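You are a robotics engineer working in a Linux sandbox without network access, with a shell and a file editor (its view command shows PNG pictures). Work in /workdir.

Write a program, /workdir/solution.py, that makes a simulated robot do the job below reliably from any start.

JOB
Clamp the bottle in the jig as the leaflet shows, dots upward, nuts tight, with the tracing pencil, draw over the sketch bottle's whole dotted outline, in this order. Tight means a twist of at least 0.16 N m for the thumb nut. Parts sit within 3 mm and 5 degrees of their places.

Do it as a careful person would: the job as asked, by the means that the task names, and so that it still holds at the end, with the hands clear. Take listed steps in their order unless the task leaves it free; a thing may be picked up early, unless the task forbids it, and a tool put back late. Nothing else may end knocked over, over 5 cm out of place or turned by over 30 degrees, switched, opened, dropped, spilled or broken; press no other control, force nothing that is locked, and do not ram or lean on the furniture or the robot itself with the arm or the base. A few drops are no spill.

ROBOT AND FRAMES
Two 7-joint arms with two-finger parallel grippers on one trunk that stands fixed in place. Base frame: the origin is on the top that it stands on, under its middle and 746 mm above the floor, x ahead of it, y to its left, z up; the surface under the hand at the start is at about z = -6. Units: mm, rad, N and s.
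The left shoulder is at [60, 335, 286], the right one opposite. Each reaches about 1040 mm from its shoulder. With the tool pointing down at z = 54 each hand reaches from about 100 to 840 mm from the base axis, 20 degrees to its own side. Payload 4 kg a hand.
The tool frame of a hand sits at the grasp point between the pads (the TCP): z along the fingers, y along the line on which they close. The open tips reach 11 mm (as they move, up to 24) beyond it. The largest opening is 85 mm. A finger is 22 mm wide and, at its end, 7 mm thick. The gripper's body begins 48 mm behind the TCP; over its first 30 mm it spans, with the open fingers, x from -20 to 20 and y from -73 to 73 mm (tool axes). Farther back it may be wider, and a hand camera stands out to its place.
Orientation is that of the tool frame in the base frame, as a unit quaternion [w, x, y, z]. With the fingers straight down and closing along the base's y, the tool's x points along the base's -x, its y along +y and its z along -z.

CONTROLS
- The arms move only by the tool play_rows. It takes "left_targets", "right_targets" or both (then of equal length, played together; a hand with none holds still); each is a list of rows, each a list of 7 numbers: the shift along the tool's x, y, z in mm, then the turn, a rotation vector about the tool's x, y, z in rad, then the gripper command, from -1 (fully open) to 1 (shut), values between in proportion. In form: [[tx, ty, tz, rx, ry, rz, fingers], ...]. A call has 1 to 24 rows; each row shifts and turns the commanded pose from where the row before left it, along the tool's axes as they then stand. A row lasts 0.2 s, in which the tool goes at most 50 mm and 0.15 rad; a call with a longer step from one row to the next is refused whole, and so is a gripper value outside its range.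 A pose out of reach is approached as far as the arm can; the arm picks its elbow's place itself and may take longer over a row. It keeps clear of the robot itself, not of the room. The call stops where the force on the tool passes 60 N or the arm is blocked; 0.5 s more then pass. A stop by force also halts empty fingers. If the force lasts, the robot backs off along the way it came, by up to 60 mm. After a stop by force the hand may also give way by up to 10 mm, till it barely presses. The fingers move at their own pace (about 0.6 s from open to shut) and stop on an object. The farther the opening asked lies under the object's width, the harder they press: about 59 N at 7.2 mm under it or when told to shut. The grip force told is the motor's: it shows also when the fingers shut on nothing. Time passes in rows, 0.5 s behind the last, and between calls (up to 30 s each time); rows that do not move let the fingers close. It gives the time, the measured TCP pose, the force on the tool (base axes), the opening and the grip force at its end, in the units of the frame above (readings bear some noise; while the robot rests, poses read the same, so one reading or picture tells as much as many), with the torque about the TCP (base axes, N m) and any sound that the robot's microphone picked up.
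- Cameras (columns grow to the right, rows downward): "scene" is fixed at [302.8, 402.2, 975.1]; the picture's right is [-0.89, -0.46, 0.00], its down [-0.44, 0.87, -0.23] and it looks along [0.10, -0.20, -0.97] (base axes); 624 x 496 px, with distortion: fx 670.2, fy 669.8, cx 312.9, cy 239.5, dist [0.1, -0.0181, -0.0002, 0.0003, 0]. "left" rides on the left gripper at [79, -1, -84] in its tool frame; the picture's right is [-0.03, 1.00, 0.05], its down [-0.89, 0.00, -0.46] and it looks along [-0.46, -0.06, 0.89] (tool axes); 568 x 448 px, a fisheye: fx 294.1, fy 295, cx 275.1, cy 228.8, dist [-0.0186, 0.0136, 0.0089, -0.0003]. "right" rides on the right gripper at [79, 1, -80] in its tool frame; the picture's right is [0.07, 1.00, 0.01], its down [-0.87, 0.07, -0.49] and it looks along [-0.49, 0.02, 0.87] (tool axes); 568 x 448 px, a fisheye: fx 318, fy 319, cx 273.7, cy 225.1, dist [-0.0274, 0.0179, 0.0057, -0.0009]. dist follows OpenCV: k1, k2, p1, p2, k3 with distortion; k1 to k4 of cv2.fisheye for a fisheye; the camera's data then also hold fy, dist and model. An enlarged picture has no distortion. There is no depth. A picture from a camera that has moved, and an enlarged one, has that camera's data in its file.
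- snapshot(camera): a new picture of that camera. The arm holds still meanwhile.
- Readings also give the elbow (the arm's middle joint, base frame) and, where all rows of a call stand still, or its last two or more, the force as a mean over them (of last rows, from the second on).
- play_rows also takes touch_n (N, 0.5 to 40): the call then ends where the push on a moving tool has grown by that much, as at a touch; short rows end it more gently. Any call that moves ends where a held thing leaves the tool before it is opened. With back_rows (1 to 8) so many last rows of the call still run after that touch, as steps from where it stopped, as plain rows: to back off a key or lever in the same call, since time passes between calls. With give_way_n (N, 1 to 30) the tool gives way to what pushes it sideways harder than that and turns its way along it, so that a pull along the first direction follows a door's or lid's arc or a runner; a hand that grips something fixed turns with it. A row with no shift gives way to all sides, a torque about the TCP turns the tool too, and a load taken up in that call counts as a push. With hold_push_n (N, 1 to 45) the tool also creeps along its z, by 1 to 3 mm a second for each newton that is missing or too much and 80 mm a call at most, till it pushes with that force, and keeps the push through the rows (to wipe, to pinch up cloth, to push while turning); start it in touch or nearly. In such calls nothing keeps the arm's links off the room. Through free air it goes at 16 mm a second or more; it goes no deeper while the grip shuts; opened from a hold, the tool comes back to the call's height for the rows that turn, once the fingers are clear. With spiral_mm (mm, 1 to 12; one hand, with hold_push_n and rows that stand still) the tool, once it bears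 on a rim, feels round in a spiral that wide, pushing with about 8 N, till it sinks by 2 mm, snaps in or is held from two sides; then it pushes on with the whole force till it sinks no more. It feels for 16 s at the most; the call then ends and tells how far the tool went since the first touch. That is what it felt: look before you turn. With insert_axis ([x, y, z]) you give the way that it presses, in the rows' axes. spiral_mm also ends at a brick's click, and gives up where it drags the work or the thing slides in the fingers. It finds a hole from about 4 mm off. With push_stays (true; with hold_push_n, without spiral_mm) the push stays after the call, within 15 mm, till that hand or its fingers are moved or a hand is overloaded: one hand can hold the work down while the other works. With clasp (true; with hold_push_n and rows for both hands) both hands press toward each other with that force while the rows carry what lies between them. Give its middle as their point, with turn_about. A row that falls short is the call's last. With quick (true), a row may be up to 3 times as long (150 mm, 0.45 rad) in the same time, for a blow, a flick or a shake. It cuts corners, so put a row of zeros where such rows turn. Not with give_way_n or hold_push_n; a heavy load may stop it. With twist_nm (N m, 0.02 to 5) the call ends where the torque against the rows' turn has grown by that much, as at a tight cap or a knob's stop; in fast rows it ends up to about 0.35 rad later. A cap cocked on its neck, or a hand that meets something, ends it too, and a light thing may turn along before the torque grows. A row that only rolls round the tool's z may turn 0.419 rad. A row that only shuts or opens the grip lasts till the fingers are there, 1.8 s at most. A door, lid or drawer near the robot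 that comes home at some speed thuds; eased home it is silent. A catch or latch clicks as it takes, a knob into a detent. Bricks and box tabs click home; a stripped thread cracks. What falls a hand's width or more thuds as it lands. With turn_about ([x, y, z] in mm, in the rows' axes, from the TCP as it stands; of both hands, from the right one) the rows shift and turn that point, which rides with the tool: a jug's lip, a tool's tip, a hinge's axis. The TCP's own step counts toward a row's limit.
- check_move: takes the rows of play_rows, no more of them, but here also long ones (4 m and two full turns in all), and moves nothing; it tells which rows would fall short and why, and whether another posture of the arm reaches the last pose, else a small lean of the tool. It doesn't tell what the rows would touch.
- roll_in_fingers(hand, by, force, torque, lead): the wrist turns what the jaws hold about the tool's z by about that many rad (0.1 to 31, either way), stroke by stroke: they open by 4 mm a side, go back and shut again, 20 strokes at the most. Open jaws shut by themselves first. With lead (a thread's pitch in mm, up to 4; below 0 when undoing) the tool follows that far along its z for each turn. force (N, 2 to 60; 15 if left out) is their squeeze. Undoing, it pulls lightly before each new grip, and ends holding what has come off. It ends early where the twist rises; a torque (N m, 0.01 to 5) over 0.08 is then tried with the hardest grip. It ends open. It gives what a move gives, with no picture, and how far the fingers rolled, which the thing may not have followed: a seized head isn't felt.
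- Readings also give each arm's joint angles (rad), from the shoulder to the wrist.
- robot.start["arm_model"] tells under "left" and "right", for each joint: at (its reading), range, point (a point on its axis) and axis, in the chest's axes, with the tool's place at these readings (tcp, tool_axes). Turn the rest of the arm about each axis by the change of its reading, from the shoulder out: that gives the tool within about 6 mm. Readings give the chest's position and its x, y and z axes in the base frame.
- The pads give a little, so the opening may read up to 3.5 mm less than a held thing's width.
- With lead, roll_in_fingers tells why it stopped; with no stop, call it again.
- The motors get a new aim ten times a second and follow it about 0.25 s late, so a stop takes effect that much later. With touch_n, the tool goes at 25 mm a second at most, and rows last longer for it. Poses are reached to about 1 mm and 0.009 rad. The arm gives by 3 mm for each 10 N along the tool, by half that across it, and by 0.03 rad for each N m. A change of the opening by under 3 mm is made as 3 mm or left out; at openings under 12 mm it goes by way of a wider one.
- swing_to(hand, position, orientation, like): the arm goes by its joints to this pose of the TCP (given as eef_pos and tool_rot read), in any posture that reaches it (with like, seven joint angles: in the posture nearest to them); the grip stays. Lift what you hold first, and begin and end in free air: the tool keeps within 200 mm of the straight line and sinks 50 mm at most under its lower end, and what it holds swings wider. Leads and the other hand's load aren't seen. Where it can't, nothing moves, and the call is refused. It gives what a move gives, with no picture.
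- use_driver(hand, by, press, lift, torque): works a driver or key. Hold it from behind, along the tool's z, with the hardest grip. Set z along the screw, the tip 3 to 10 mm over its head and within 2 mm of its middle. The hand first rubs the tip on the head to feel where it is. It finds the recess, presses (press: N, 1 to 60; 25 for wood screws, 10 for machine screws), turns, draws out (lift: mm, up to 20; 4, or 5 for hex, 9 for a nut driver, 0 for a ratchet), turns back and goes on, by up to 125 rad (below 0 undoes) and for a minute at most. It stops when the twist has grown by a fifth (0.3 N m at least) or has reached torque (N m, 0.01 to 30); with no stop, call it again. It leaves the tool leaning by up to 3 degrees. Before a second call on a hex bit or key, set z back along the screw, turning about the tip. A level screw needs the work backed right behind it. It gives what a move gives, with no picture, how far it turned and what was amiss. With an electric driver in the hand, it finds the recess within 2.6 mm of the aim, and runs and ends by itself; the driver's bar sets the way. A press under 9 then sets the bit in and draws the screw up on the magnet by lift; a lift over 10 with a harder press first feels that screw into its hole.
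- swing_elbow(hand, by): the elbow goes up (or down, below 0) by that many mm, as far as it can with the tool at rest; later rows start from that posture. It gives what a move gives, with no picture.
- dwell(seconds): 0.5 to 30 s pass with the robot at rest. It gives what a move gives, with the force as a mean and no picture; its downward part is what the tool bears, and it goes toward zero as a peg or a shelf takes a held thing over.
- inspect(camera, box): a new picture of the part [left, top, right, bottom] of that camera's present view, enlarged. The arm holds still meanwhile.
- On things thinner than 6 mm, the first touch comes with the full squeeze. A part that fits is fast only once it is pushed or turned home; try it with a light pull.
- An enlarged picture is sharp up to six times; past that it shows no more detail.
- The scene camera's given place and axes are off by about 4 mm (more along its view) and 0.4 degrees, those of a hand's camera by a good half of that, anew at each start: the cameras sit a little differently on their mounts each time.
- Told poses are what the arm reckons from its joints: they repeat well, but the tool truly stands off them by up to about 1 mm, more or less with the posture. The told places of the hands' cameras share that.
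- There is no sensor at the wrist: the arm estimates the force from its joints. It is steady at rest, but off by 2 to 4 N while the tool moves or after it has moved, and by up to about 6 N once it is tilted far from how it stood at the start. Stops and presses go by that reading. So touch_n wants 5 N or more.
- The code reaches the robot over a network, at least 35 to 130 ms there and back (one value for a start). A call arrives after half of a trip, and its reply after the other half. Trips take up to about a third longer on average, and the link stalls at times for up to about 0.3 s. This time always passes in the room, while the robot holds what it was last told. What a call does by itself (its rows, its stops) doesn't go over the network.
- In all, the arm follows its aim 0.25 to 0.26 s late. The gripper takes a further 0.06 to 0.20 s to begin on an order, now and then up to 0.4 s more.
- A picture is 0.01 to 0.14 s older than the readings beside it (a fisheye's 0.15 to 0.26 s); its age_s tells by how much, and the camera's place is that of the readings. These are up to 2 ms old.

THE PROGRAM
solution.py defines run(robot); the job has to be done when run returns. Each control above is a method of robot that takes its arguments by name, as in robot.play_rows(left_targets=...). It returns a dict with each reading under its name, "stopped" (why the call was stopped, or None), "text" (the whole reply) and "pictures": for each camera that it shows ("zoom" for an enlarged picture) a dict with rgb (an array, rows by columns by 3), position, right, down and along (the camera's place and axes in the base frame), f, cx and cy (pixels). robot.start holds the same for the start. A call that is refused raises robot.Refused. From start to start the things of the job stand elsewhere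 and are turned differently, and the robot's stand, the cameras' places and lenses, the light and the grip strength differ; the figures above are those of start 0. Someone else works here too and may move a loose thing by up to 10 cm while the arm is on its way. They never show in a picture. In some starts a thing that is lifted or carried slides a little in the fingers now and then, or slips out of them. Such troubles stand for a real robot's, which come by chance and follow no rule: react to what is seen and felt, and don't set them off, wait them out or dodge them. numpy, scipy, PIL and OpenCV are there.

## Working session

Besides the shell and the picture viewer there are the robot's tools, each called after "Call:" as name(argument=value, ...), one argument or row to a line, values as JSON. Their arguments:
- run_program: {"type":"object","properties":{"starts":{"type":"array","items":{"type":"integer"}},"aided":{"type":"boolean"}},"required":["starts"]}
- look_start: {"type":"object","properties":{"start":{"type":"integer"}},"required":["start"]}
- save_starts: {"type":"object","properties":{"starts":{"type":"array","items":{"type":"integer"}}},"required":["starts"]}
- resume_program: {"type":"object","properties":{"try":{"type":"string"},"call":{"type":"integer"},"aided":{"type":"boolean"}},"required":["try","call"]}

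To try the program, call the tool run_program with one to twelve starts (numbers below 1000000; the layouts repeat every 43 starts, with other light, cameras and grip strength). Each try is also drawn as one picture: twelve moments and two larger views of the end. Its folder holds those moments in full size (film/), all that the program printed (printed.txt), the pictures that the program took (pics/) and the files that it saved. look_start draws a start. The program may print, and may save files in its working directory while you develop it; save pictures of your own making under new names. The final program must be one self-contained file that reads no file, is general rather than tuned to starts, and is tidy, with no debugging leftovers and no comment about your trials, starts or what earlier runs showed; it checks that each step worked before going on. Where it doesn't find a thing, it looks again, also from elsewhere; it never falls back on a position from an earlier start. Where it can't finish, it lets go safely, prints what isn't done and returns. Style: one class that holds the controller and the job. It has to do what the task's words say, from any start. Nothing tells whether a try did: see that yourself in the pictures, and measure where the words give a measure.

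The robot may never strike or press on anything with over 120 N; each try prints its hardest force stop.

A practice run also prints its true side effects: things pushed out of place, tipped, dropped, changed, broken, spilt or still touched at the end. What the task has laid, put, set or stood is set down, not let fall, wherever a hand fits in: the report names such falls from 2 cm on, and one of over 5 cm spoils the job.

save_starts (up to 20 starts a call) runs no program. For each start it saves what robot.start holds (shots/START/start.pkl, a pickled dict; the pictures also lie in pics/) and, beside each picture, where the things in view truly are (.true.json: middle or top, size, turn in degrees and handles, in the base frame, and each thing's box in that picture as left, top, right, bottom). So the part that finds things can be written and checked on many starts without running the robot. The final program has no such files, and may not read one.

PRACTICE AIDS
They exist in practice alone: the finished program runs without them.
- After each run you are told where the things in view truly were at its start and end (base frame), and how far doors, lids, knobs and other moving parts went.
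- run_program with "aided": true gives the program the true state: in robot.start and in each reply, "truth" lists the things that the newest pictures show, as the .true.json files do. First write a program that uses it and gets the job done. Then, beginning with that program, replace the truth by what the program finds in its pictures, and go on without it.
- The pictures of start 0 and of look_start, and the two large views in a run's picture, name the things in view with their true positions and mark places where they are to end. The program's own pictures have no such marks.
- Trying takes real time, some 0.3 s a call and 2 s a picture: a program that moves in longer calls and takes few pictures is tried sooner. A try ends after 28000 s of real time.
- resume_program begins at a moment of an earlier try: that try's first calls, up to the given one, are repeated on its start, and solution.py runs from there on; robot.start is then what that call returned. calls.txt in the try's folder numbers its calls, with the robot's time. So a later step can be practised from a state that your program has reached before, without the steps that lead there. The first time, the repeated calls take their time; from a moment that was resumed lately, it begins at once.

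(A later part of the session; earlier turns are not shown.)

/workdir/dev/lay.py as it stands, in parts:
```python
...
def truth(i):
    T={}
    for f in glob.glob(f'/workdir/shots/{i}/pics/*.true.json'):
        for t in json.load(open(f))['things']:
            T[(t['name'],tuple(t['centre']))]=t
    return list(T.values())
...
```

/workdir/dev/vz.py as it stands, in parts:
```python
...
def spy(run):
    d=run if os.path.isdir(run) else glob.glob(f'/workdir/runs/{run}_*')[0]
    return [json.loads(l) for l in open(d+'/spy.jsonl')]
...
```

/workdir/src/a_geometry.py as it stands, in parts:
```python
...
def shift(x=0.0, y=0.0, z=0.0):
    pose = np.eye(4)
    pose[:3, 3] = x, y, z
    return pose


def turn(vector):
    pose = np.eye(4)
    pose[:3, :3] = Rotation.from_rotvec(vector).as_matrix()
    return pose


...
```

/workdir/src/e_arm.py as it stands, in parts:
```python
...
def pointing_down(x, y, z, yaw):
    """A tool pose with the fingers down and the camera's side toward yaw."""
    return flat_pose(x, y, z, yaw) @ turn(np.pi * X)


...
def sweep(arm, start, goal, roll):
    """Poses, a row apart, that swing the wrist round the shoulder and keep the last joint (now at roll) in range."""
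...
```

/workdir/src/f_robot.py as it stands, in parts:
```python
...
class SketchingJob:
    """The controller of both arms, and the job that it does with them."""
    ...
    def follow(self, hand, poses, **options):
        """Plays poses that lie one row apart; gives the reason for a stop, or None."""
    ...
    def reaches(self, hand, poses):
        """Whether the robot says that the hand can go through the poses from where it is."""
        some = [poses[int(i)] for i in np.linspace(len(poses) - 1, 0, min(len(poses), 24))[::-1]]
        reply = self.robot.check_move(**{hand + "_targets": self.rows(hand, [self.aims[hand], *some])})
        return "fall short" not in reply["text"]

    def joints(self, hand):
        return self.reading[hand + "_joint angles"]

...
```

```bash
cd /workdir; cat src/c_fit.py src/e_arm.py
```

```text
# ---------------------------------------------------------------- fitting shapes to pictures

def hidden(points, eye, bodies):
    """Which points the bodies, as (solids, pose) pairs, screen from the eye."""
    screened = np.zeros(len(points), bool)
    for solids, pose in bodies:
        back = inverse(pose)
        local, local_eye = carried(back, points), carried(back, eye)
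        for faces in solids:
            start = local @ faces[:, :3].T + faces[:, 3] + 0.15
            slope = (local_eye - local) @ faces[:, :3].T + 1e-9
            cut = -start / slope
            screened |= np.where(slope < 0, cut, 0).max(1).clip(0) < np.where(slope > 0, cut, 1).min(1)
    return screened


def outline(shape, eye):
    """Points and tangents of a shape's edges and of its silhouette from an eye in its own frame."""
    points, tangents = [shape["edges"][:, :3]], [shape["edges"][:, 3:]]
    for frame, height, radius, slope in shape["rounds"]:
        e = carried(inverse(frame), eye)
        cosine = (radius + slope * (e[2] - height)) / (np.hypot(e[0], e[1]) + 1e-9)
        ok = np.abs(cosine) < 0.9
        for side in (-1, 1):
            angle = np.arctan2(e[1], e[0]) + side * np.arccos(cosine[ok])
            out = np.outer(np.cos(angle), X) + np.outer(np.sin(angle), Y)
            points.append(carried(frame, out * radius[ok, None] + np.outer(height[ok], Z)))
            tangents.append(unit(out * slope[ok, None] + Z) @ frame[:3, :3].T)
    return np.vstack(points), np.vstack(tangents)


def edge_profiles(shape, pose, views, frame, reach, others, steps=15):
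    """Contrast across the visible edges of a shape, sampled to reach mm on either side of them.

    Gives, for each edge point, the contrasts, the spacing of the samples in mm, and how far the edge
    moves for each part of a twist in frame.
    """
    found = [(np.zeros((0, 2 * steps + 1)), np.zeros(0), np.zeros((0, 6)))]
    for view in views:
        eye = view["pose"][:3, 3]
        points, tangents = outline(shape, carried(inverse(pose), eye))
        points, tangents = carried(pose, points), tangents @ pose[:3, :3].T
        across = np.cross(tangents, unit(points - eye))
        ok = in_picture(view, project(view, points), 5) & (norm(across) > 0.2)
        ok[ok] = ~hidden(points[ok], eye, [(shape["solids"], pose), *view["screens"], *others])
        if not ok.any():
            continue
        points, tangents, across = points[ok], tangents[ok], unit(across[ok])
        pixels = project(view, points)
        along = unit(project(view, points + 0.1 * tangents) - pixels)
        per_mm = (project(view, points + 0.1 * across) - pixels) * 10
        per_mm -= along * (per_mm * along).sum(1, keepdims=True)
        scale = np.median(norm(per_mm))
        spacing = max(reach / steps, 0.3 / scale)
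        blur = max(1.0, 0.8 * spacing * scale)
        line = pixels[:, None] + per_mm[:, None] * (np.arange(-steps, steps + 1) * spacing)[:, None]
        image = tones(view, blur)
        over, beside = blur * unit(per_mm)[:, None], 1.5 * blur * along[:, None]
        ahead = [sample(image, line + over + k * beside) for k in (-1, 0, 1)]
        behind = [sample(image, line - over + k * beside) for k in (-1, 0, 1)]
        contrast = norm(sum(ahead) - sum(behind)) / 3
        askew = norm(ahead[2] + behind[2] - ahead[0] - behind[0]) / 3
        lever = np.cross(points - frame[:3, 3], across)
        found.append(((contrast - askew).clip(0), np.full(len(points), spacing),
                      np.hstack([across @ frame[:3, :3], lever @ frame[:3, :3]])))
    return [np.concatenate(part) for part in zip(*found)]


def search_pose(shape, pose, views, frame, spans, others=()):
    """The pose with the strongest edges among all twists in frame that stay within spans."""
    spans = np.asarray(spans, float)
    reach = norm(spans[:3]) + 0.5 * norm(spans[3:]) * shape["radius"]
    contrast, spacing, motion = edge_profiles(shape, pose, views, frame, reach, others, steps=24)
    if len(contrast) < 12:
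        return pose
    some = slice(None, None, 1 + len(contrast) // 350)
    merit = np.pad(contrast / (contrast + 0.06), ((0, 0), (1, 1)))[some]
    counts = (25, 25, 25, 11, 11, 11) if np.count_nonzero(spans[:3]) < 3 else (17, 17, 17, 5, 5, 5)
    ranges = [np.linspace(-s, s, n) if s else [0.0] for s, n in zip(spans, counts)]
    twists = np.stack(np.meshgrid(*ranges), -1).reshape(-1, 6)
    cells = (twists @ (motion / spacing[:, None])[some].T + 25.5).astype(int).clip(0, 50)
    return nudged(pose, frame, twists[merit[np.arange(len(merit)), cells].sum(1).argmax()])


def nearest_edges(contrast, spacing):
    """For each profile the offset in mm of its best peak near the middle, and that peak's contrast."""
    steps = contrast.shape[1] // 2
    left, middle, right = contrast[:, :-2], contrast[:, 1:-1], contrast[:, 2:]
    offsets = np.arange(1 - steps, steps)
    merit = np.where((middle >= left) & (middle > right), middle / (middle + 0.08), 0)
    best = np.arange(len(contrast)), (merit * np.exp(-2 * (offsets / steps) ** 2)).argmax(1)
    bend = np.minimum(left[best] + right[best] - 2 * middle[best], -1e-9)
    fraction = (0.5 * (left[best] - right[best]) / bend).clip(-0.5, 0.5)
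    return (offsets[best[1]] + fraction) * spacing, np.where(merit[best] > 0, middle[best], 0)


def refine_pose(shape, pose, views, frame, slack, others=(), reaches=(2.0, 1.2, 1.0)):
    """Least-squares fit to the nearest edges; slack is how much each part of a twist in frame may give.

    Gives the pose and its support: the share of visible edge points that have an edge in the pictures.
    """
    stiffness = 1 / np.maximum(slack, 1e-7) ** 2
    total, support = np.zeros(6), 0.0
    for reach in reaches:
        contrast, spacing, motion = edge_profiles(shape, pose, views, frame, reach, others)
        if len(contrast) < 12:
            return pose, 0.0
        offset, strength = nearest_edges(contrast, spacing)
        noise = np.maximum(3 * spacing, shape["vague"])
        twist = np.zeros(6)
        for width in (3, 2, 1, 1):
            miss = (offset - motion @ twist) / (width * noise)
            weight = strength ** 2 / (strength ** 2 + 0.04 ** 2) / (1 + miss ** 2) ** 2 / (2 * noise) ** 2
            normal = (motion.T * weight) @ motion + np.diag(stiffness)
            twist = np.linalg.solve(normal, motion.T @ (weight * offset) - stiffness * total)
        pose, total = nudged(pose, frame, twist), total + twist
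        support = np.mean((np.abs(offset - motion @ twist) < 1.7 * noise) & (strength > 0.035))
    return pose, float(support)


# ---------------------------------------------------------------- the arms' reach and clearance

def pointing_down(x, y, z, yaw):
    """A tool pose with the fingers down and the camera's side toward yaw."""
    return flat_pose(x, y, z, yaw) @ turn(np.pi * X)


def wrapped(angle):
    return (angle + np.pi) % (2 * np.pi) - np.pi


def arm_description(start, hand):
    """Lengths, limits and senses of an arm, from the model that the robot gives."""
    model = start["arm_model"][hand]
    chest = shift(*start["chest position"])
    chest[:3, :3] = np.transpose(start["chest axes"])
    points = carried(chest, model["point"])
    tool = shift(*start[hand + "_eef_pos"])
    tool[:3, :3] = Rotation.from_quat(np.roll(start[hand + "_tool_rot"], -1)).as_matrix()
    arm = dict(shoulder=np.append(points[0, :2], points[1, 2]), upper=norm(points[3] - points[1]),
               fore=norm(points[5] - points[3]), hand=norm(tool[:3, 3] - points[5]),
               limits=np.array(model["range"])[:, 1], roll_zero=0.0,
               roll_sense=np.sign(chest[:3, :3] @ model["axis"][6] @ tool[:3, 2]),
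               mount=inverse(tool) @ told_camera_pose(start["pictures"][hand]))
    hinge = tool[:3, :3].T @ np.cross(points[5] - points[3], tool[:3, 2])
    arm["roll_zero"] = model["at"][6] + arm["roll_sense"] * np.arctan2(hinge[1], hinge[0])
    return arm


def posture(arm, tool):
    """How the arm stands, elbow up, at a tool pose: its elbow, wrist, last joint and reach to spare in mm."""
    wrist = tool[:3, 3] - arm["hand"] * tool[:3, 2]
    line = wrist - arm["shoulder"]
    upper, fore, span = arm["upper"], arm["fore"], norm(line)
    folded = np.sqrt(upper ** 2 + fore ** 2 + 2 * upper * fore * np.cos(arm["limits"][3]))
    foot = np.clip((upper ** 2 - fore ** 2 + span ** 2) / (2 * span), -upper, upper)
    upward = unit(Z - line * line[2] / span ** 2)
    elbow = arm["shoulder"] + foot * line / span + np.sqrt(upper ** 2 - foot ** 2) * upward
    forearm = unit(wrist - elbow)
    hinge = tool[:3, :3].T @ np.cross(forearm, tool[:3, 2])
    if hinge @ tool[:3, :3].T @ np.cross(upward, line) < 0:
        hinge = -hinge
    bend = np.arccos(np.clip(forearm @ tool[:3, 2], -1, 1))
    return dict(elbow=elbow, wrist=wrist, bend=bend,
                roll=wrapped(arm["roll_zero"] - arm["roll_sense"] * np.arctan2(hinge[1], hinge[0])),
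                spare=min(span - folded, upper + fore - span, 300 * (arm["limits"][5] - bend)))


def beads(a, b, radius, spacing=25.0):
    """Spheres (x, y, z, radius) in a row from a to b."""
    centres = np.linspace(a, b, int(norm(np.subtract(b, a)) / spacing) + 2)
    return np.column_stack([centres, np.full(len(centres), radius)])


def trunk_spheres(arms):
    """The robot's own stand: its foot, bracket and mast, and the columns under the shoulders."""
    foot = [beads(p, p + 60 * Z, 15) for p in circle(0 * Z, 42, 16)[:, :3]]
    columns = [beads(arm["shoulder"] * [1, 1, 0], arm["shoulder"], 52) for arm in arms]
    return np.vstack([*foot, *columns, beads((30, 0, 100), (-100, 0, 100), 25),
                      beads((30, 0, 125), (-210, 0, 800), 22)])


def arm_spheres(arm, tool, elbow):
    wrist = tool[:3, 3] - arm["hand"] * tool[:3, 2]
    return np.vstack([beads(arm["shoulder"], elbow, 60, 40), beads(elbow, wrist, 55, 40),
                      beads(wrist, tool[:3, 3], 60, 40), beads(*carried(tool, [(50, 0, -160), (60, 0, -100)]), 50)])


def solid_clearance(solids, pose, spheres):
    """The least distance in mm between convex solids and spheres."""
    if not len(spheres):
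        return np.inf
    faces = np.vstack(solids)
    outside = carried(inverse(pose), spheres[:, :3]) @ faces[:, :3].T + faces[:, 3]
    firsts = np.cumsum([0] + [len(solid) for solid in solids[:-1]])
    return (np.maximum.reduceat(outside, firsts, axis=1).min(1) - spheres[:, 3]).min()


def clearance(arm, tool, opening, spheres):
    """The least distance in mm from the hand and the forearm to the spheres, up to 80."""
    stand = posture(arm, tool)
    centres, radii = spheres[:, :3], spheres[:, 3]

    def from_link(a, b):
        share = ((centres - a) @ (b - a) / norm(b - a) ** 2).clip(0, 1)
        return norm(centres - a - np.outer(share, b - a)) - radii

    near = spheres[from_link(stand["wrist"], tool[:3, 3]) < 180]
    return min(80.0, from_link(stand["elbow"], stand["wrist"]).min(initial=np.inf) - 48,
               solid_clearance(hand_solids(round(opening)), tool, near))


def spin_and_lean(tool):
    """A tool's turn split into its yaw and the rotation vector that leans it from straight down."""
    axis = np.cross(-Z, tool[:3, 2])
    lean = unit(axis) * np.arctan2(norm(axis), -tool[2, 2])
    return yaw_of(turn(-lean) @ tool), lean


def sweep(arm, start, goal, roll):
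    """Poses, a row apart, that swing the wrist round the shoulder and keep the last joint (now at roll) in range."""
    def coordinates(tool):
        x, y, z = posture(arm, tool)["wrist"] - arm["shoulder"]
        spin, lean = spin_and_lean(tool)
        return np.array([np.arctan2(y, x), np.hypot(x, y), z, spin, *lean])

    def pose_at(c):
        wrist = arm["shoulder"] + [c[1] * np.cos(c[0]), c[1] * np.sin(c[0]), c[2]]
        return shift(*wrist) @ turn(c[4:]) @ pointing_down(0, 0, -arm["hand"], c[3])

    first = coordinates(start)
    change = coordinates(goal) - first
    needed = change[0] - arm["roll_sense"] * (posture(arm, goal)["roll"] - roll)
    change[3] = needed + wrapped(change[3] - needed)
    coarse = [pose_at(first + change * t) for t in np.linspace(0, 1, 9)]
    count = int(8 * (np.array([gap(a, b) for a, b in zip(coarse, coarse[1:])]) / [42, 0.135]).max()) + 1
    return [pose_at(first + change * t) for t in np.arange(1, count + 1) / count]
```

```bash
cd /workdir; cat src/f_robot.py dev/build.sh dev/exp_head.py dev/x_survey.py dev/spy.py dev/vz.py
```

```text
class Trouble(Exception):
    """A step didn't work."""


class SketchingJob:
    """The controller of both arms, and the job that it does with them."""

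    def __init__(self, robot):
        self.robot = robot
        self.reading = robot.start
        self.arms = {hand: arm_description(robot.start, hand) for hand in HANDS}
        self.mounts = {hand: self.arms[hand]["mount"] for hand in HANDS}
        self.grips = dict.fromkeys(HANDS, -1.0)
        self.aims = {hand: self.tool(hand) for hand in HANDS}

    # ------------------------------------------------------------ readings and moves

    def tool(self, hand):
        pose = shift(*self.reading[hand + "_eef_pos"])
        pose[:3, :3] = Rotation.from_quat(np.roll(self.reading[hand + "_tool_rot"], -1)).as_matrix()
        return pose

    def opening(self, hand):
        return self.reading[hand + "_opening"]

    def force(self, hand):
        return np.array(self.reading[hand + "_wrist_force"])

    def rest(self, seconds=0.5):
        self.reading = self.robot.dwell(seconds=seconds)

    def rows(self, hand, poses):
        steps = [inverse(a) @ b for a, b in zip(poses, poses[1:])]
        return [[*map(float, step[:3, 3]), *map(float, rotation_vector(step)), self.grips[hand]] for step in steps]

    def play(self, hand, rows, **options):
        self.reading = self.robot.play_rows(**{hand + "_targets": rows}, **options)
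        return self.reading["stopped"]

    def line(self, start, goal, step):
        """Poses, one row apart, on the straight way from start to goal."""
        distance, angle = gap(start, goal)
        count = int(max(distance / step, angle / 0.14)) + 1
        change = inverse(start) @ goal
        return [start @ shift(*(change[:3, 3] * t)) @ turn(rotation_vector(change) * t)
                for t in np.arange(1, count + 1) / count]

    def follow(self, hand, poses, **options):
        """Plays poses that lie one row apart; gives the reason for a stop, or None."""
        for first in range(0, len(poses), 24):
            part = poses[first:first + 24]
            stopped = self.play(hand, self.rows(hand, [self.aims[hand], *part]), **options)
            distance, angle = gap(self.tool(hand), part[-1])
            if stopped or distance > 12 or angle > 0.08:
                self.aims[hand] = self.tool(hand)
                return stopped or "the arm fell short"
            self.aims[hand] = part[-1]
        return None

    def move(self, hand, goal, step=30.0, **options):
        return self.follow(hand, self.line(self.aims[hand], goal, step), **options)

    def reaches(self, hand, poses):
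        """Whether the robot says that the hand can go through the poses from where it is."""
        some = [poses[int(i)] for i in np.linspace(len(poses) - 1, 0, min(len(poses), 24))[::-1]]
        reply = self.robot.check_move(**{hand + "_targets": self.rows(hand, [self.aims[hand], *some])})
        return "fall short" not in reply["text"]

    def joints(self, hand):
        return self.reading[hand + "_joint angles"]

    def raise_elbow(self, hand):
        drop = posture(self.arms[hand], self.tool(hand))["elbow"][2] - self.reading[hand + "_elbow"][2]
        if drop > 12:
            self.reading = self.robot.swing_elbow(hand=hand, by=float(drop))

    def set_fingers(self, hand, opening):
        self.grips[hand] = float(np.clip(1 - 2 * opening / 85, -1, 1))
        self.play(hand, [[0.0] * 6 + [self.grips[hand]]])

    # ------------------------------------------------------------ pictures

    def view(self, camera, picture):
        """A picture with its camera's pose and the parts of the hand that screen it."""
        view = dict(picture, camera=camera, pose=told_camera_pose(picture), screens=[])
        if camera in HANDS:
            view["tool"] = view["pose"] @ inverse(self.arms[camera]["mount"])
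            view["pose"] = view["tool"] @ self.mounts[camera]
            view["screens"] = [(hand_solids(round(self.opening(camera)))[:7], view["tool"])]
        return view

    def lens(self, camera):
        """The camera's whole field as it stands now, without a new picture."""
        view = self.view(camera, self.robot.start["pictures"][camera])
        if camera in HANDS:
            view["pose"] = self.tool(camera) @ self.mounts[camera]
        return view

    def enlarge_box(self, camera, box):
        return self.view(camera, self.robot.inspect(camera=camera, box=[int(b) for b in box])["pictures"]["zoom"])

    def enlarge(self, camera, points, margin=8.0):
        """An enlarged view of the points with margin mm around them, or None if they are out of sight."""
        lens, points = self.lens(camera), np.atleast_2d(points)
        pixels = project(lens, points)
        pad = max(margin * lens["f"] / norm(points - lens["pose"][:3, 3]).mean(), 10)
        low = np.maximum(pixels.min(0) - pad, 0)
        high = np.minimum(pixels.max(0) + pad, lens["rgb"].shape[1::-1])
        return self.enlarge_box(camera, [*low, *high]) if (high - low).min() >= 16 else None

    def calibrate(self, hand):
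        """Finds how the hand's camera really sits, from where it sees the open pads."""
        pads = pads_shape(85.0)
        corners = pads["edges"][:, :3]
        views = [self.enlarge(hand, carried(self.tool(hand), corners[side * corners[:, 1] > 0]), 10) for side in (-1, 1)]
        return views
#!/bin/sh
# build.sh [experiment.py]: library + experiment, or the plain program
cd /workdir
if [ -n "$1" ]; then cat $(ls src/*.py | grep -v z_run) dev/exp_head.py "$1" > solution.py; else cat src/*.py > solution.py; fi
python3 -m py_compile solution.py && rm -rf __pycache__


import sys, pickle
sys.path.insert(0, '/workdir/dev')
from spy import Spy
np.set_printoptions(precision=2, suppress=True, linewidth=200)
def run(robot):
    robot=Spy(robot);j=SketchingJob(robot);N=robot.note;out=[]
    def keep(tag,v):
        if v is not None:out.append((tag,{k:x for k,x in v.items() if k not in('rgb','screens')}))
    def go(h,G):
        path=sweep(j.arms[h],j.aims[h],G,j.joints(h)[6])
        if not j.reaches(h,path):N('unreach',h,G[:3,3]);return False
        s=j.follow(h,path);p=posture(j.arms[h],j.tool(h))
        N(h,s,len(path),G[:3,3],'q',np.array(j.joints(h)),'roll %.2f bend %.2f'%(p['roll'],p['bend']),(p['elbow']-j.reading[h+'_elbow']).round())
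        j.raise_elbow(h);return True
    def spot(h,az,r,yaw):
        s=1 if h=='left' else -1;a=j.arms[h];x,y,_=a['shoulder']
        c=[pointing_down(x+r*np.cos(az),y+s*r*np.sin(az),390,s*yaw+d) for d in(0,.2,-.2,.4,-.4,.6,-.6)]
        return next(T for T in c if abs(posture(a,T)['roll'])<2.75)
    for h in HANDS:
        for v in j.calibrate(h):keep('pads',v)
        T=j.aims[h].copy();T[2,3]=390;j.move(h,T,45)
    for h in HANDS:
        x,y,_=j.arms[h]['shoulder'];d=unit(j.aims[h][:2,3]-[x,y])*290
        T=j.aims[h].copy();T[:2,3]=d+[x,y];j.move(h,T,45)
    snap=lambda c:j.view(c,robot.snapshot(camera=c)['pictures'][c])
    for h in HANDS:go(h,spot(h,0,290,0))
    keep('scene',snap('scene'))
    for x in(60,340,620):
        for y in(-400,0,400):keep('scene',j.enlarge('scene',[(x+a,y+b,0) for a in(-180,180) for b in(-240,240)]))
    for az,r,yaw in((0,290,0),(-1.,290,0),(-.4,290,np.pi)):
        for h in HANDS:
            if go(h,spot(h,az,r,yaw)):
                keep('hand',snap(h))
                if az==-1:go(h,spot(h,0,290,0))
    pickle.dump(out,open('views.pkl','wb'))
import json,time,os,glob,numpy as np
class Spy:
    """dev-only proxy: logs every call, its reply and the picture file it made"""
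    def __init__(s,robot):
        s._r=robot;s.start=robot.start;s.Refused=robot.Refused;s._f=open('spy.jsonl','w');s._n=0;s._t=time.time();s.truth=robot.start.get('truth')
        s._log('start',{},robot.start)
    def _log(s,name,kw,r):
        d={k:v for k,v in r.items() if k not in('pictures',)}
        if 'left_eef_pos' in d:d.pop('text',None)
        if r.get('truth'):s.truth=r['truth']
        if r.get('pictures'):
            fs=sorted(glob.glob('pics/*.png'),key=lambda f:int(f[5:].split('_')[0]))
            if fs:
                d['file']=fs[-1]
                for p in r['pictures'].values():p['file']=fs[-1]
        s._f.write(json.dumps({'n':s._n,'real':round(time.time()-s._t,1),'call':name,'kw':kw,'r':d},default=lambda o:o.tolist() if hasattr(o,'tolist') else str(o))+'\n');s._f.flush()
    def note(s,*a):
        s._f.write(json.dumps({'n':s._n,'note':' '.join(str(x) for x in a)})+'\n');s._f.flush()
    def __getattr__(s,name):
        f=getattr(s._r,name)
        def g(**kw):
            s._n+=1
            try:r=f(**kw)
            except s._r.Refused as e:
                s._log(name,kw,{'refused':str(e)});raise
            s._log(name,kw,r);return r
        return g
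import json,glob,os,sys,numpy as np,cv2
from PIL import Image
def lib(*names):
    g={}
    for f in sorted(glob.glob('/workdir/src/*.py')):
        if not names or os.path.basename(f)[0] in names: exec(compile(open(f).read(),f,'exec'),g)
    return g
def load(f,G):
    if not os.path.exists(f):
        r,n=f.split(':');f=glob.glob(f'/workdir/runs/{r}_*/pics/{int(n):03d}_*.png')[0]
    v=json.load(open(f[:-4]+'.json'));v['rgb']=np.array(Image.open(f).convert('RGB'));v['pose']=G['told_camera_pose'](v);v['screens']=[];v['file']=f
    return v
def overlay(G,v,items,others=(),k=1):
    im=cv2.resize(v['rgb'],None,fx=k,fy=k,interpolation=cv2.INTER_CUBIC)
    for shape,pose in items:
        eye=v['pose'][:3,3];P,_=G['outline'](shape,G['carried'](np.linalg.inv(pose),eye));P=G['carried'](pose,P)
        P=P[~G['hidden'](P,eye,[(shape['solids'],pose),*v['screens'],*others])]
        for u in G['project'](v,P):
            if abs(u).max()<5000: cv2.circle(im,(int(((u[0]+.5)*k-.5)*16),int(((u[1]+.5)*k-.5)*16)),16,(0,255,0),-1,cv2.LINE_AA,4)
    return im
def mont(ims,cols,w,out='/tmp/m.png'):
    ims=[cv2.resize(i,None,fx=w/max(i.shape[:2]),fy=w/max(i.shape[:2]),interpolation=cv2.INTER_AREA) for i in ims]
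    h=max(i.shape[0] for i in ims);M=np.zeros((h*((len(ims)+cols-1)//cols),w*cols,3),np.uint8)
    for k,i in enumerate(ims):M[h*(k//cols):h*(k//cols)+i.shape[0],w*(k%cols):w*(k%cols)+i.shape[1]]=i if i.ndim==3 else i[...,None]
    Image.fromarray(M).save(out)
def spy(run):
    d=run if os.path.isdir(run) else glob.glob(f'/workdir/runs/{run}_*')[0]
    return [json.loads(l) for l in open(d+'/spy.jsonl')]
def toolpose(run,n,h):
    from scipy.spatial.transform import Rotation
    last=None
    for e in spy(run):
        r=e.get('r',{})
        if h+'_eef_pos' in r:last=r
        if r.get('file','').startswith(f'pics/{n:03d}_'):break
    q=last[h+'_tool_rot'];T=np.eye(4);T[:3,3]=last[h+'_eef_pos'];T[:3,:3]=Rotation.from_quat(q[1:]+q[:1]).as_matrix();return T,last[h+'_opening']
```

```bash
cd /workdir; cat dev/show.py dev/lay.py dev/parfit.py dev/mont.py; ls runs/012_start4 runs/012_start4/film; python3 dev/show.py runs/012_start4 0 14 -q | cut -c1-260
```

```text
import sys,json,glob,os,numpy as np
# show.py rundir [from to] [-n notes only] [-j joints]
a=[x for x in sys.argv[1:] if not x.startswith('-')]
d=a[0] if os.path.isdir(a[0]) else sorted(glob.glob('/workdir/runs/'+a[0]+'*'))[-1]
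lo,hi=(int(a[1]),int(a[2])) if len(a)>2 else (0,1e9)
std={'stopped','time','truth','taken','file','chest position','chest axes','arm_model','text'}
f=lambda v,n=1:'['+','.join(f'{x:.{n}f}' for x in v)+']'
for l in open(d+'/spy.jsonl'):
    e=json.loads(l)
    if not lo<=e['n']<=hi:continue
    if 'note' in e:print(e['n'],'#',e['note']);continue
    r=e['r'];kw=e['kw']
    ex={k:v for k,v in r.items() if k not in std and not k.startswith(('left_','right_')) and 'joints allow' not in k}
    if '-n' in sys.argv and (e['call']=='check_move' or not r.get('refused')):continue
    if e['call'] in('inspect','snapshot') and not r.get('refused'):
        if '-p' in sys.argv:print(e['n'],r.get('file'),kw['camera'])
        continue
    h=kw.get('hand') or ('left' if 'left_targets' in kw else 'right' if 'right_targets' in kw else None) or globals().get('h') or 'left'
    s=f"{e['n']} {e['call'][:6]} {h[0]} "+' '.join(f'{k}={v}' for k,v in kw.items() if k not in('hand','left_targets','right_targets','orientation','like','position'))
    if h+'_eef_pos' in r:
        s+=f" t{r['time']} {f(r[h+'_eef_pos'])} F{f(r[h+'_wrist_force'])} o{r[h+'_opening']}/{r[h+'_finger_force']:.0f}"
        if '-j' in sys.argv:s+=' q'+f(r[h+'_joint angles'],2)
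        if '-t' in sys.argv:s+=' T'+f(r[h+'_torque'],2)
        if '-q' in sys.argv:s+=' '+f(r[h+'_tool_rot'],3)
    if r.get('stopped'):s+=' STOP:'+str(r['stopped'])
    if ex:s+=' '+str(ex)
    print(s)
import pickle,json,glob,numpy as np,cv2
def truth(i):
    T={}
    for f in glob.glob(f'/workdir/shots/{i}/pics/*.true.json'):
        for t in json.load(open(f))['things']:
            T[(t['name'],tuple(t['centre']))]=t
    return list(T.values())
if __name__=='__main__':
    col={'jig base':(90,90,90),'belly chock':(100,180,230),'neck chock':(30,50,100),'clamp bar':(0,0,255),'thumb nut':(0,180,200),'sketch bottle':(255,0,0),'bottle rest':(150,150,200),'pencil block':(200,200,0),'sketching leaflet':(0,150,0)}
    S=0.2;W=380;H=220
    M=np.full((H*9,W*5,3),255,np.uint8)
    names=set()
    for i in range(43):
        im=M[H*(i//5):H*(i//5+1),W*(i%5):W*(i%5+1)]
        P=lambda x,y:(int(W/2-y*S),int(H-45-x*S))
        cv2.rectangle(im,(0,0),(W-1,H-1),(0,0,0));cv2.putText(im,str(i),(3,15),0,.5,(0,0,0))
        for b in [(60,330),(60,-330),(0,0)]:cv2.circle(im,P(*b),9,(0,0,0),-1)
        for t in truth(i):
            names.add((t['name'],tuple(t['size']) if t['name'] in col and 'leaf' not in t['name'] else 0,t['tilt'] if t['name'] in col else 0))
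            a=np.radians(t['yaw']);sx,sy=t['size'][:2]
            if t['name']=='sketch bottle': sy=165
            if 'pencil'==t['name'][-6:] or 'art brush'==t['name']: continue
            R=np.array([[np.cos(a),-np.sin(a)],[np.sin(a),np.cos(a)]])
            pts=[P(*(R@np.array([u*sx/2,v*sy/2])+t['centre'][:2])) for u,v in[(1,1),(1,-1),(-1,-1),(-1,1)]]
            cv2.polylines(im,[np.array(pts)],True,col.get(t['name'],(200,0,200)),1)
            if t['name']=='jig base': cv2.line(im,pts[0],pts[1],(0,0,0),3)
    cv2.imwrite('/tmp/lay.png',M)
    for n in sorted(names,key=str):print(n)
import sys;sys.path.insert(0,'/workdir/dev')
from vz import *
G=lib('a','b','c');globals().update(G)
np.set_printoptions(precision=2,suppress=True,linewidth=200)
def merit(shape,items,reach):
    s=0;n=0
    for v,P in items:
        c,_,_=edge_profiles(shape,P,[v],P,reach,(),steps=1);c=c[:,1];s+=(c/(c+.15)).sum();n+=len(c)
    return s-.25*n
def parfit(make,par,items,slack,spans=(2,1,.5)):
    for span in spans:
        sh=make(**par)
        res=[refine_pose(sh,P,[v],P,slack,reaches=(max(span*1.5,1),1)) for v,P in items]
        items=[(v,r[0]) for (v,_),r in zip(items,res)]
        for k in par:
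            c=par[k]+np.linspace(-span,span,17)*(.4 if par[k]<10 and par[k]>0 else 1)
            par[k]=round(float(c[np.argmax([merit(make(**{**par,k:x}),items,span/6) for x in c])]),2)
    print(par,[round(r[1],2) for r in res])
    return make(**par),items
def seat(sh,v,P,s=6):
    P=search_pose(sh,P,[v],P,[s,s,0,0,0,.05]);P=search_pose(sh,P,[v],P,[2.5,2.5,4,0,0,.01]);return P
import sys
from PIL import Image,ImageDraw
# usage: mont.py cols width files...
c=int(sys.argv[1]);w=int(sys.argv[2]);fs=sys.argv[3:]
ims=[Image.open(f).convert('RGB') for f in fs]
ims=[i.resize((w,int(i.height*w/i.width)),Image.LANCZOS) if i.width>=i.height else i.resize((int(i.width*w/i.height),w),Image.LANCZOS) for i in ims]
h=max(i.height for i in ims)
M=Image.new('RGB',(w*c,h*((len(ims)+c-1)//c)))
d=ImageDraw.Draw(M)
for k,i in enumerate(ims):
    M.paste(i,(w*(k%c),h*(k//c)));d.text((w*(k%c)+3,h*(k//c)+2),fs[k].split('/')[-1][:-4],fill=(255,255,0))
M.save('/tmp/m.png')
runs/012_start4:
calls.txt
film
film.png
pics
printed.txt
solution.py
spy.jsonl
views.pkl

runs/012_start4/film:
00_0s.png
01_7s.png
02_13s.png
03_13s.png
04_19s.png
05_19s.png
06_25s.png
07_30s.png
08_39s.png
09_39s.png
10_45s.png
11_45s.png
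0 start l  t0.0 [374.6,-34.9,274.0] F[0.0,0.0,0.0] o85.2/0 [0.000,0.000,1.000,0.000]
3 play_r l  t1.5 [374.8,-34.7,390.1] F[-1.1,-1.2,-1.2] o85.2/0 [0.001,0.000,1.000,-0.001]
6 play_r r  t2.9 [413.7,-628.1,390.3] F[-0.7,-0.4,0.6] o85.2/0 [0.000,0.000,1.000,-0.001]
7 play_r l  t4.7 [248.8,111.3,389.8] F[0.9,-1.4,0.4] o85.2/0 [0.001,0.000,1.000,-0.001]
8 play_r r  t6.9 [282.0,-517.0,389.8] F[0.1,-0.2,-0.4] o85.2/0 [-0.001,0.000,1.000,0.000]
9 check_ l  {'every row is in reach': ''}
10 play_r l  t12.7 [347.7,323.8,388.1] F[0.4,-0.6,1.7] o85.2/0 [0.001,1.000,-0.025,-0.005] STOP:stopped in row 24 (left hand): the arm was blocked (hand on something outside); the commanded pose is now the measured one {'the left wrist leant on something, up t
10 # left stopped in row 24 (left hand): the arm was blocked (hand on something outside); the commanded pose is now the measured one 24 [349.97 330.09 390.  ] q [ 0.31 -0.07  0.27  1.66  0.01  1.55  0.01] roll 0.05 bend 1.55 [ -1. -12.   0.]
11 check_ r  {'every row is in reach': ''}
12 play_r r  t19.0 [349.6,-330.5,390.0] F[-0.9,-0.8,-0.4] o85.2/0 [0.001,1.000,0.000,-0.002] {'the left wrist leant on something, up to 6 N': '', 'hardest press of base, trunk or arm so far': '91 N', 'stops so far': 1}
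12 # right None 24 [ 349.83 -329.91  390.  ] q [-0.02 -0.06 -0.02  1.65  0.    1.55  0.01] roll 0.02 bend 1.55 [-0.  5. -0.]
```

```bash
cd /workdir; cat > /tmp/s.py <<'E'
import sys;sys.path.insert(0,'dev')
from vz import *
from lay import truth
for r,i in [('012',4),('012',19),('013',11),('013',22),('013',33),('013',35),('013',38),('012',8),('013',24),('013',25)]:
    L=[t for t in truth(i) if 'leaflet' in t['name']]
    print('--',i,[(t['centre'],t['yaw'],t['size']) for t in L])
    a=np.radians(L[0]['yaw']);c=np.array(L[0]['centre'][:2]);R=np.array([[np.cos(a),np.sin(a)],[-np.sin(a),np.cos(a)]])
    for e in spy(f'runs/{r}_start{i}'):
        rr=e.get('r',{})
        if 'left_eef_pos' not in rr or e['call'] in('inspect','snapshot'):continue
        ex={k:v for k,v in rr.items() if 'leant' in k or 'hardest' in k}
        if 'left_targets' in e['kw'] or e['n']==0:
            print(e['n'],np.round(rr['left_eef_pos']),'in leaflet frame',(R@(np.array(rr['left_eef_pos'][:2])-c)).round(),'elbow',(R@(np.array(rr['left_elbow'][:2])-c)).round(),rr['left_elbow'][2],ex)
E
python3 /tmp/s.py
```

```text
-- 4 [([547.0, -2.0, 121.0], -56.0, [407.0, 187.0, 257.0])]
0 [375. -35. 274.] in leaflet frame [ -69. -161.] elbow [-370. -198.] 667.2 {}
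3 [375. -35. 390.] in leaflet frame [ -69. -161.] elbow [-381. -196.] 672.0 {}
7 [249. 111. 390.] in leaflet frame [-261. -184.] elbow [-574. -216.] 706.0 {}
10 [348. 324. 388.] in leaflet frame [-382.   17.] elbow [-571. -230.] 706.0 {'the left wrist leant on something, up to 58 N': '', 'hardest press of base, trunk or arm so far': '91 N'}
24 [348. 326. 388.] in leaflet frame [-383.   18.] elbow [-571. -230.] 706.0 {'the left wrist leant on something, up to 32 N': '', 'hardest press of base, trunk or arm so far': '91 N'}
30 [216.  86. 390.] in leaflet frame [-258. -225.] elbow [-573. -219.] 706.0 {'the left forearm leant on something, up to 5 N': '', 'hardest press of base, trunk or arm so far': '91 N'}
33 [348. 322. 389.] in leaflet frame [-380.   17.] elbow [-570. -230.] 706.1 {'the left wrist leant on something, up to 9 N': '', 'hardest press of base, trunk or arm so far': '91 N'}
40 [327. 216. 390.] in leaflet frame [-304.  -60.] elbow [-574. -225.] 706.0 {'hardest press of base, trunk or arm so far': '91 N'}
-- 19 [([602.0, -3.0, 135.0], -35.0, [436.0, 200.0, 275.0])]
0 [540. -58. 334.] in leaflet frame [-19. -81.] elbow [-322.  -51.] 566.9 {}
3 [539. -58. 376.] in leaflet frame [-20. -81.] elbow [-299.  -54.] 538.0 {}
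7 [286. 147. 375.] in leaflet frame [-345.  -59.] elbow [-659.  -33.] 706.0 {}
10 [348. 284. 390.] in leaflet frame [-373.   89.] elbow [-663.  -43.] 706.0 {'the left forearm leant on something, up to 54 N': '', 'hardest press of base, trunk or arm so far': '42 N'}
24 [345. 304. 394.] in leaflet frame [-387.  105.] elbow [-664.  -44.] 706.2 {'the left forearm leant on something, up to 160 N': '', 'hardest press of base, trunk or arm so far': '280 N'}
30 [216.  85. 391.] in leaflet frame [-367. -149.] elbow [-658.  -33.] 706.0 {'hardest press of base, trunk or arm so far': '280 N'}
33 [348. 304. 393.] in leaflet frame [-384.  106.] elbow [-661.  -44.] 706.0 {'the left forearm leant on something, up to 166 N': '', 'hardest press of base, trunk or arm so far': '290 N'}
40 [327. 219. 391.] in leaflet frame [-352.   24.] elbow [-661.  -38.] 705.9 {'the left wrist leant on something, up to 21 N': '', 'hardest press of base, trunk or arm so far': '290 N'}
-- 11 [([547.0, -54.0, 133.0], -42.0, [429.0, 197.0, 271.0])]
0 [543. -13. 321.] in leaflet frame [-31.  28.] elbow [-342.   -5.] 600.0 {}
3 [543. -12. 391.] in leaflet frame [-31.  28.] elbow [-319.   -1.] 579.0 {}
7 [298. 162. 390.] in leaflet frame [-330.   -6.] elbow [-643.  -39.] 706.0 {}
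10 [350. 287. 393.] in leaflet frame [-374.  121.] elbow [-645.  -48.] 705.9 {'the left forearm leant on something, up to 37 N': ''}
24 [348. 291. 394.] in leaflet frame [-379.  123.] elbow [-646.  -48.] 706.0 {'the left forearm leant on something, up to 193 N': '', 'hardest press of base, trunk or arm so far': '376 N'}
30 [216.  87. 390.] in leaflet frame [-340. -117.] elbow [-646.  -40.] 706.0 {'hardest press of base, trunk or arm so far': '376 N'}
33 [342. 268. 391.] in leaflet frame [-367.  102.] elbow [-644.  -49.] 705.8 {'the left forearm leant on something, up to 16 N': '', 'hardest press of base, trunk or arm so far': '376 N'}
40 [327. 217. 390.] in leaflet frame [-345.   54.] elbow [-645.  -44.] 706.0 {'hardest press of base, trunk or arm so far': '376 N'}
-- 22 [([534.0, -38.0, 134.0], -45.0, [442.0, 203.0, 279.0])]
0 [375. -34. 338.] in leaflet frame [-116. -110.] elbow [-429. -100.] 671.0 {}
3 [374. -34. 390.] in leaflet frame [-116. -110.] elbow [-429.  -97.] 672.0 {}
7 [250. 110. 390.] in leaflet frame [-306.  -96.] elbow [-618.  -65.] 706.0 {}
10 [344. 280. 390.] in leaflet frame [-359.   90.] elbow [-622.  -76.] 706.1 {'the left wrist leant on something, up to 273 N': '', 'hardest press of base, trunk or arm so far': '537 N'}
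25 [341. 284. 390.] in leaflet frame [-364.   91.] elbow [-622.  -76.] 706.0 {'the left wrist leant on something, up to 23 N': '', 'hardest press of base, trunk or arm so far': '537 N'}
31 [217.  86. 390.] in leaflet frame [-312. -137.] elbow [-619.  -69.] 706.0 {'the left forearm leant on something, up to 12 N': '', 'hardest press of base, trunk or arm so far': '537 N'}
34 [341. 281. 390.] in leaflet frame [-362.   90.] elbow [-624.  -80.] 706.1 {'the left forearm leant on something, up to 587 N': '', 'hardest press of base, trunk or arm so far': '1165 N'}
41 [327. 217. 390.] in leaflet frame [-327.   34.] elbow [-622.  -74.] 705.9 {'hardest press of base, trunk or arm so far': '1165 N'}
-- 33 [([572.0, 16.0, 132.0], -41.0, [434.0, 199.0, 274.0])]
0 [544.  -4. 320.] in leaflet frame [ -8. -34.] elbow [-320.  -64.] 604.0 {}
3 [544.  -5. 390.] in leaflet frame [ -7. -34.] elbow [-300.  -61.] 585.1 {}
7 [299. 165. 390.] in leaflet frame [-304.  -67.] elbow [-617.  -98.] 705.9 {}
10 [350. 307. 390.] in leaflet frame [-359.   74.] elbow [-616. -106.] 705.9 {'the left wrist leant on something, up to 26 N': '', 'hardest press of base, trunk or arm so far': '46 N'}
24 [349. 307. 390.] in leaflet frame [-359.   74.] elbow [-616. -106.] 705.9 {'the left forearm leant on something, up to 33 N': '', 'hardest press of base, trunk or arm so far': '61 N'}
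30 [215.  85. 390.] in leaflet frame [-315. -182.] elbow [-618.  -97.] 706.1 {'the left forearm leant on something, up to 7 N': '', 'hardest press of base, trunk or arm so far': '61 N'}
33 [347. 306. 390.] in leaflet frame [-360.   71.] elbow [-617. -109.] 705.9 {'the left forearm leant on something, up to 143 N': '', 'hardest press of base, trunk or arm so far': '242 N'}
40 [325. 218. 390.] in leaflet frame [-318.  -10.] elbow [-619. -102.] 706.0 {'the left forearm leant on something, up to 5 N': '', 'hardest press of base, trunk or arm so far': '242 N'}
-- 35 [([570.0, -7.0, 133.0], -37.0, [432.0, 198.0, 273.0])]
0 [376. -33. 333.] in leaflet frame [-140. -138.] elbow [-448.  -81.] 672.1 {}
3 [376. -33. 390.] in leaflet frame [-139. -138.] elbow [-449.  -79.] 672.1 {}
7 [250. 110. 390.] in leaflet frame [-326.  -99.] elbow [-632.  -25.] 705.9 {}
10 [350. 302. 392.] in leaflet frame [-361.  115.] elbow [-637.  -38.] 705.9 {'the left forearm leant on something, up to 230 N': '', 'hardest press of base, trunk or arm so far': '448 N'}
24 [350. 303. 392.] in leaflet frame [-362.  115.] elbow [-637.  -38.] 706.1 {'the left forearm leant on something, up to 39 N': '', 'hardest press of base, trunk or arm so far': '448 N'}
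30 [217.  87. 390.] in leaflet frame [-338. -137.] elbow [-634.  -30.] 706.1 {'the left forearm leant on something, up to 8 N': '', 'hardest press of base, trunk or arm so far': '448 N'}
33 [346. 303. 393.] in leaflet frame [-366.  113.] elbow [-640.  -40.] 705.9 {'the left forearm leant on something, up to 515 N': '', 'hardest press of base, trunk or arm so far': '1015 N'}
40 [327. 217. 390.] in leaflet frame [-329.   33.] elbow [-636.  -34.] 706.1 {'the left wrist leant on something, up to 12 N': '', 'hardest press of base, trunk or arm so far': '1015 N'}
-- 38 [([576.0, -26.0, 128.0], -37.0, [417.0, 191.0, 263.0])]
0 [451. -85. 246.] in leaflet frame [ -64. -122.] elbow [-368.  -65.] 615.0 {}
3 [451. -84. 390.] in leaflet frame [ -65. -121.] elbow [-361.  -64.] 610.0 {}
7 [259. 119. 390.] in leaflet frame [-340.  -75.] elbow [-650.  -18.] 706.0 {}
10 [340. 289. 392.] in leaflet frame [-378.  110.] elbow [-653.  -29.] 706.0 {'the left forearm leant on something, up to 276 N': '', 'hardest press of base, trunk or arm so far': '547 N'}
24 [335. 280. 394.] in leaflet frame [-377.  100.] elbow [-656.  -30.] 705.8 {'the left wrist leant on something, up to 152 N': '', 'hardest press of base, trunk or arm so far': '547 N'}
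30 [216.  86. 390.] in leaflet frame [-355. -128.] elbow [-650.  -20.] 705.9 {'hardest press of base, trunk or arm so far': '547 N'}
33 [343. 287. 393.] in leaflet frame [-375.  110.] elbow [-655.  -32.] 705.9 {'the left forearm leant on something, up to 528 N': '', 'hardest press of base, trunk or arm so far': '1032 N'}
40 [328. 217. 390.] in leaflet frame [-345.   45.] elbow [-652.  -25.] 706.1 {'hardest press of base, trunk or arm so far': '1032 N'}
-- 8 [([575.0, -5.0, 137.0], -43.0, [441.0, 202.0, 278.0])]
0 [369. -74. 329.] in leaflet frame [-104. -191.] elbow [-413. -139.] 659.1 {}
3 [369. -74. 390.] in leaflet frame [-104. -191.] elbow [-412. -138.] 658.1 {}
7 [236. 100. 390.] in leaflet frame [-320. -154.] elbow [-630.  -97.] 706.0 {}
10 [350. 330. 389.] in leaflet frame [-394.   92.] elbow [-633. -113.] 706.0 {}
24 [350. 330. 389.] in leaflet frame [-393.   91.] elbow [-633. -113.] 706.0 {}
30 [216.  86. 390.] in leaflet frame [-324. -178.] elbow [-630. -102.] 705.9 {}
33 [350. 329. 390.] in leaflet frame [-392.   91.] elbow [-634. -110.] 706.0 {}
40 [328. 217. 389.] in leaflet frame [-332.   -6.] elbow [-632. -102.] 706.0 {}
-- 24 [([586.0, -51.0, 119.0], -49.0, [397.0, 182.0, 251.0])]
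0 [374. -40. 337.] in leaflet frame [-148. -153.] elbow [-461. -145.] 670.1 {}
3 [374. -40. 391.] in leaflet frame [-148. -153.] elbow [-461. -144.] 669.9 {}
7 [248. 109. 390.] in leaflet frame [-343. -150.] elbow [-658. -143.] 706.0 {}
10 [350. 330. 390.] in leaflet frame [-443.   72.] elbow [-659. -158.] 706.0 {}
24 [350. 330. 390.] in leaflet frame [-443.   71.] elbow [-659. -157.] 705.8 {}
30 [217.  86. 390.] in leaflet frame [-346. -189.] elbow [-657. -146.] 706.1 {}
33 [350. 329. 390.] in leaflet frame [-442.   71.] elbow [-657. -158.] 705.8 {}
40 [327. 217. 390.] in leaflet frame [-372.  -19.] elbow [-658. -150.] 706.1 {}
-- 25 [([532.0, 3.0, 123.0], -43.0, [414.0, 190.0, 262.0])]
0 [536. -87. 260.] in leaflet frame [ 64. -63.] elbow [-249.  -86.] 560.1 {}
3 [536. -87. 351.] in leaflet frame [ 64. -63.] elbow [-214.  -68.] 513.0 {}
7 [278. 139. 350.] in leaflet frame [-278.  -74.] elbow [-590.  -76.] 705.9 {}
10 [349. 329. 388.] in leaflet frame [-357.  114.] elbow [-595.  -88.] 706.1 {'the left wrist leant on something, up to 9 N': ''}
24 [349. 330. 388.] in leaflet frame [-357.  114.] elbow [-595.  -88.] 706.1 {'the left wrist leant on something, up to 9 N': ''}
30 [218.  87. 388.] in leaflet frame [-287. -153.] elbow [-592.  -78.] 705.9 {'the left wrist leant on something, up to 9 N': ''}
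33 [344. 329. 388.] in leaflet frame [-360.  110.] elbow [-592.  -88.] 706.1 {'the left forearm leant on something, up to 42 N': '', 'hardest press of base, trunk or arm so far': '74 N'}
40 [326. 217. 391.] in leaflet frame [-296.   16.] elbow [-594.  -83.] 706.0 {'the left wrist leant on something, up to 6 N': '', 'hardest press of base, trunk or arm so far': '74 N'}
```

```bash
cd /workdir; python3 dev/mont.py 3 600 runs/012_start4/film/02_13s.png runs/012_start19/film/02*.png runs/013_start11/film/02*.png runs/013_start33/film/02*.png runs/012_start8/film/02*.png runs/012_start0/film/02*.png
```

```text
(no output)
```

View /tmp/m.png

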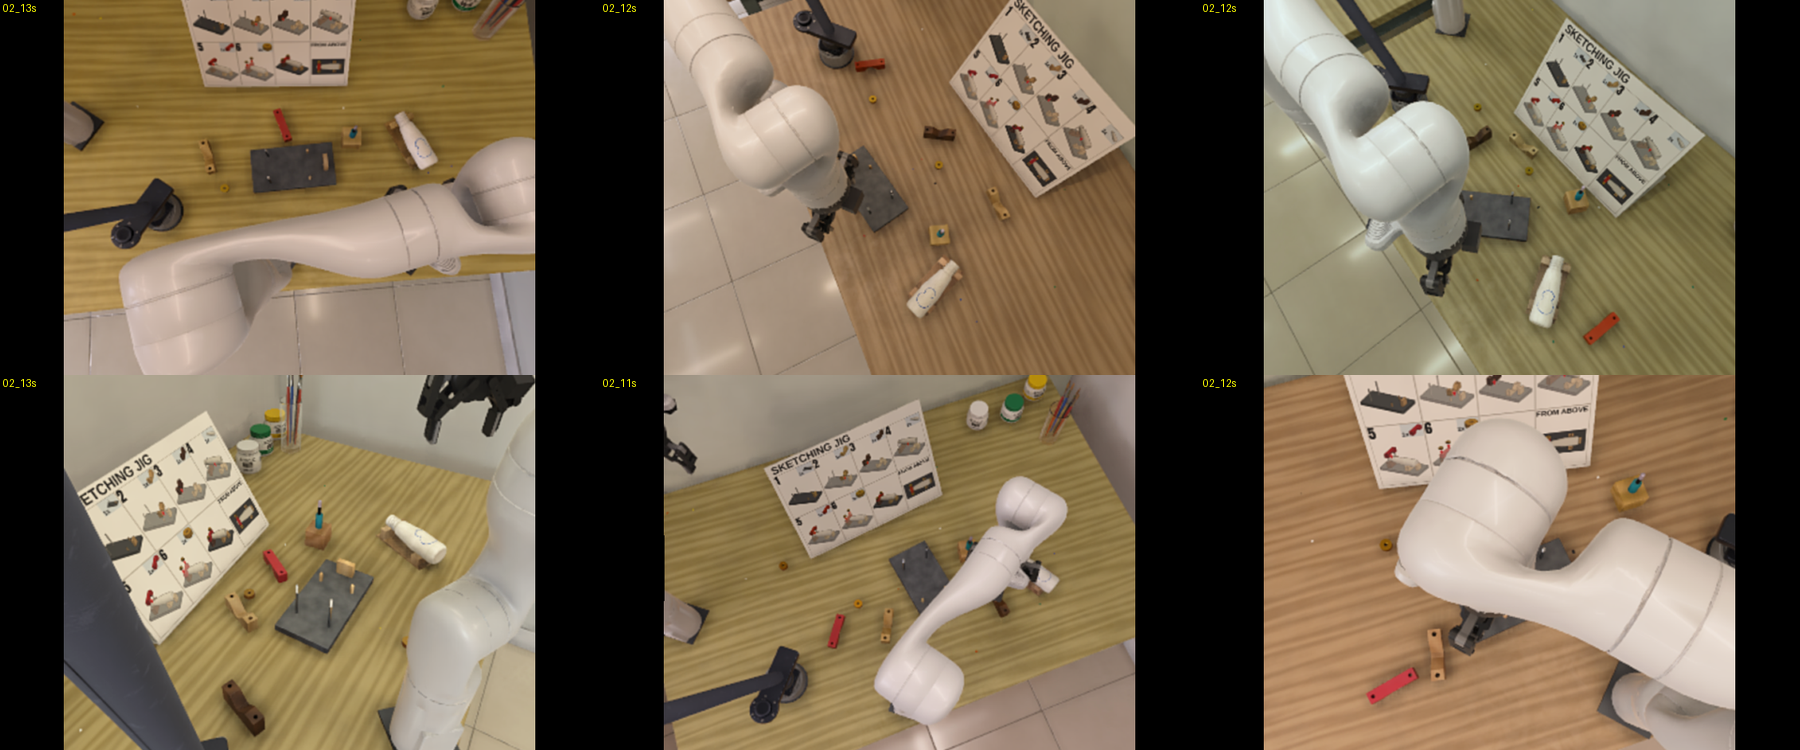

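```bash
cd /workdir; cat > dev/x_room.py <<'E'
def run(robot):
    robot=Spy(robot);j=SketchingJob(robot);N=robot.note
    h='right'
    def go(G):
        path=sweep(j.arms[h],j.aims[h],G,j.joints(h)[6])
        if not j.reaches(h,path):N('unreach',h,G[:3,3]);return False
        N(j.follow(h,path));return True
    for w,az in(((400,-500,560),60),((400,-500,560),5),((560,-450,600),80)):
        a=np.radians(az);d=np.array([np.cos(a),np.sin(a),0])
        G=shift(*w)@turn(np.cross(-Z,d)*np.radians(62))@pointing_down(0,0,-310,a+np.pi)
        if go(G):robot.dwell(seconds=.5);robot.snapshot(camera=h)
E
dev/build.sh dev/x_room.py
```

```text
(no output)
```

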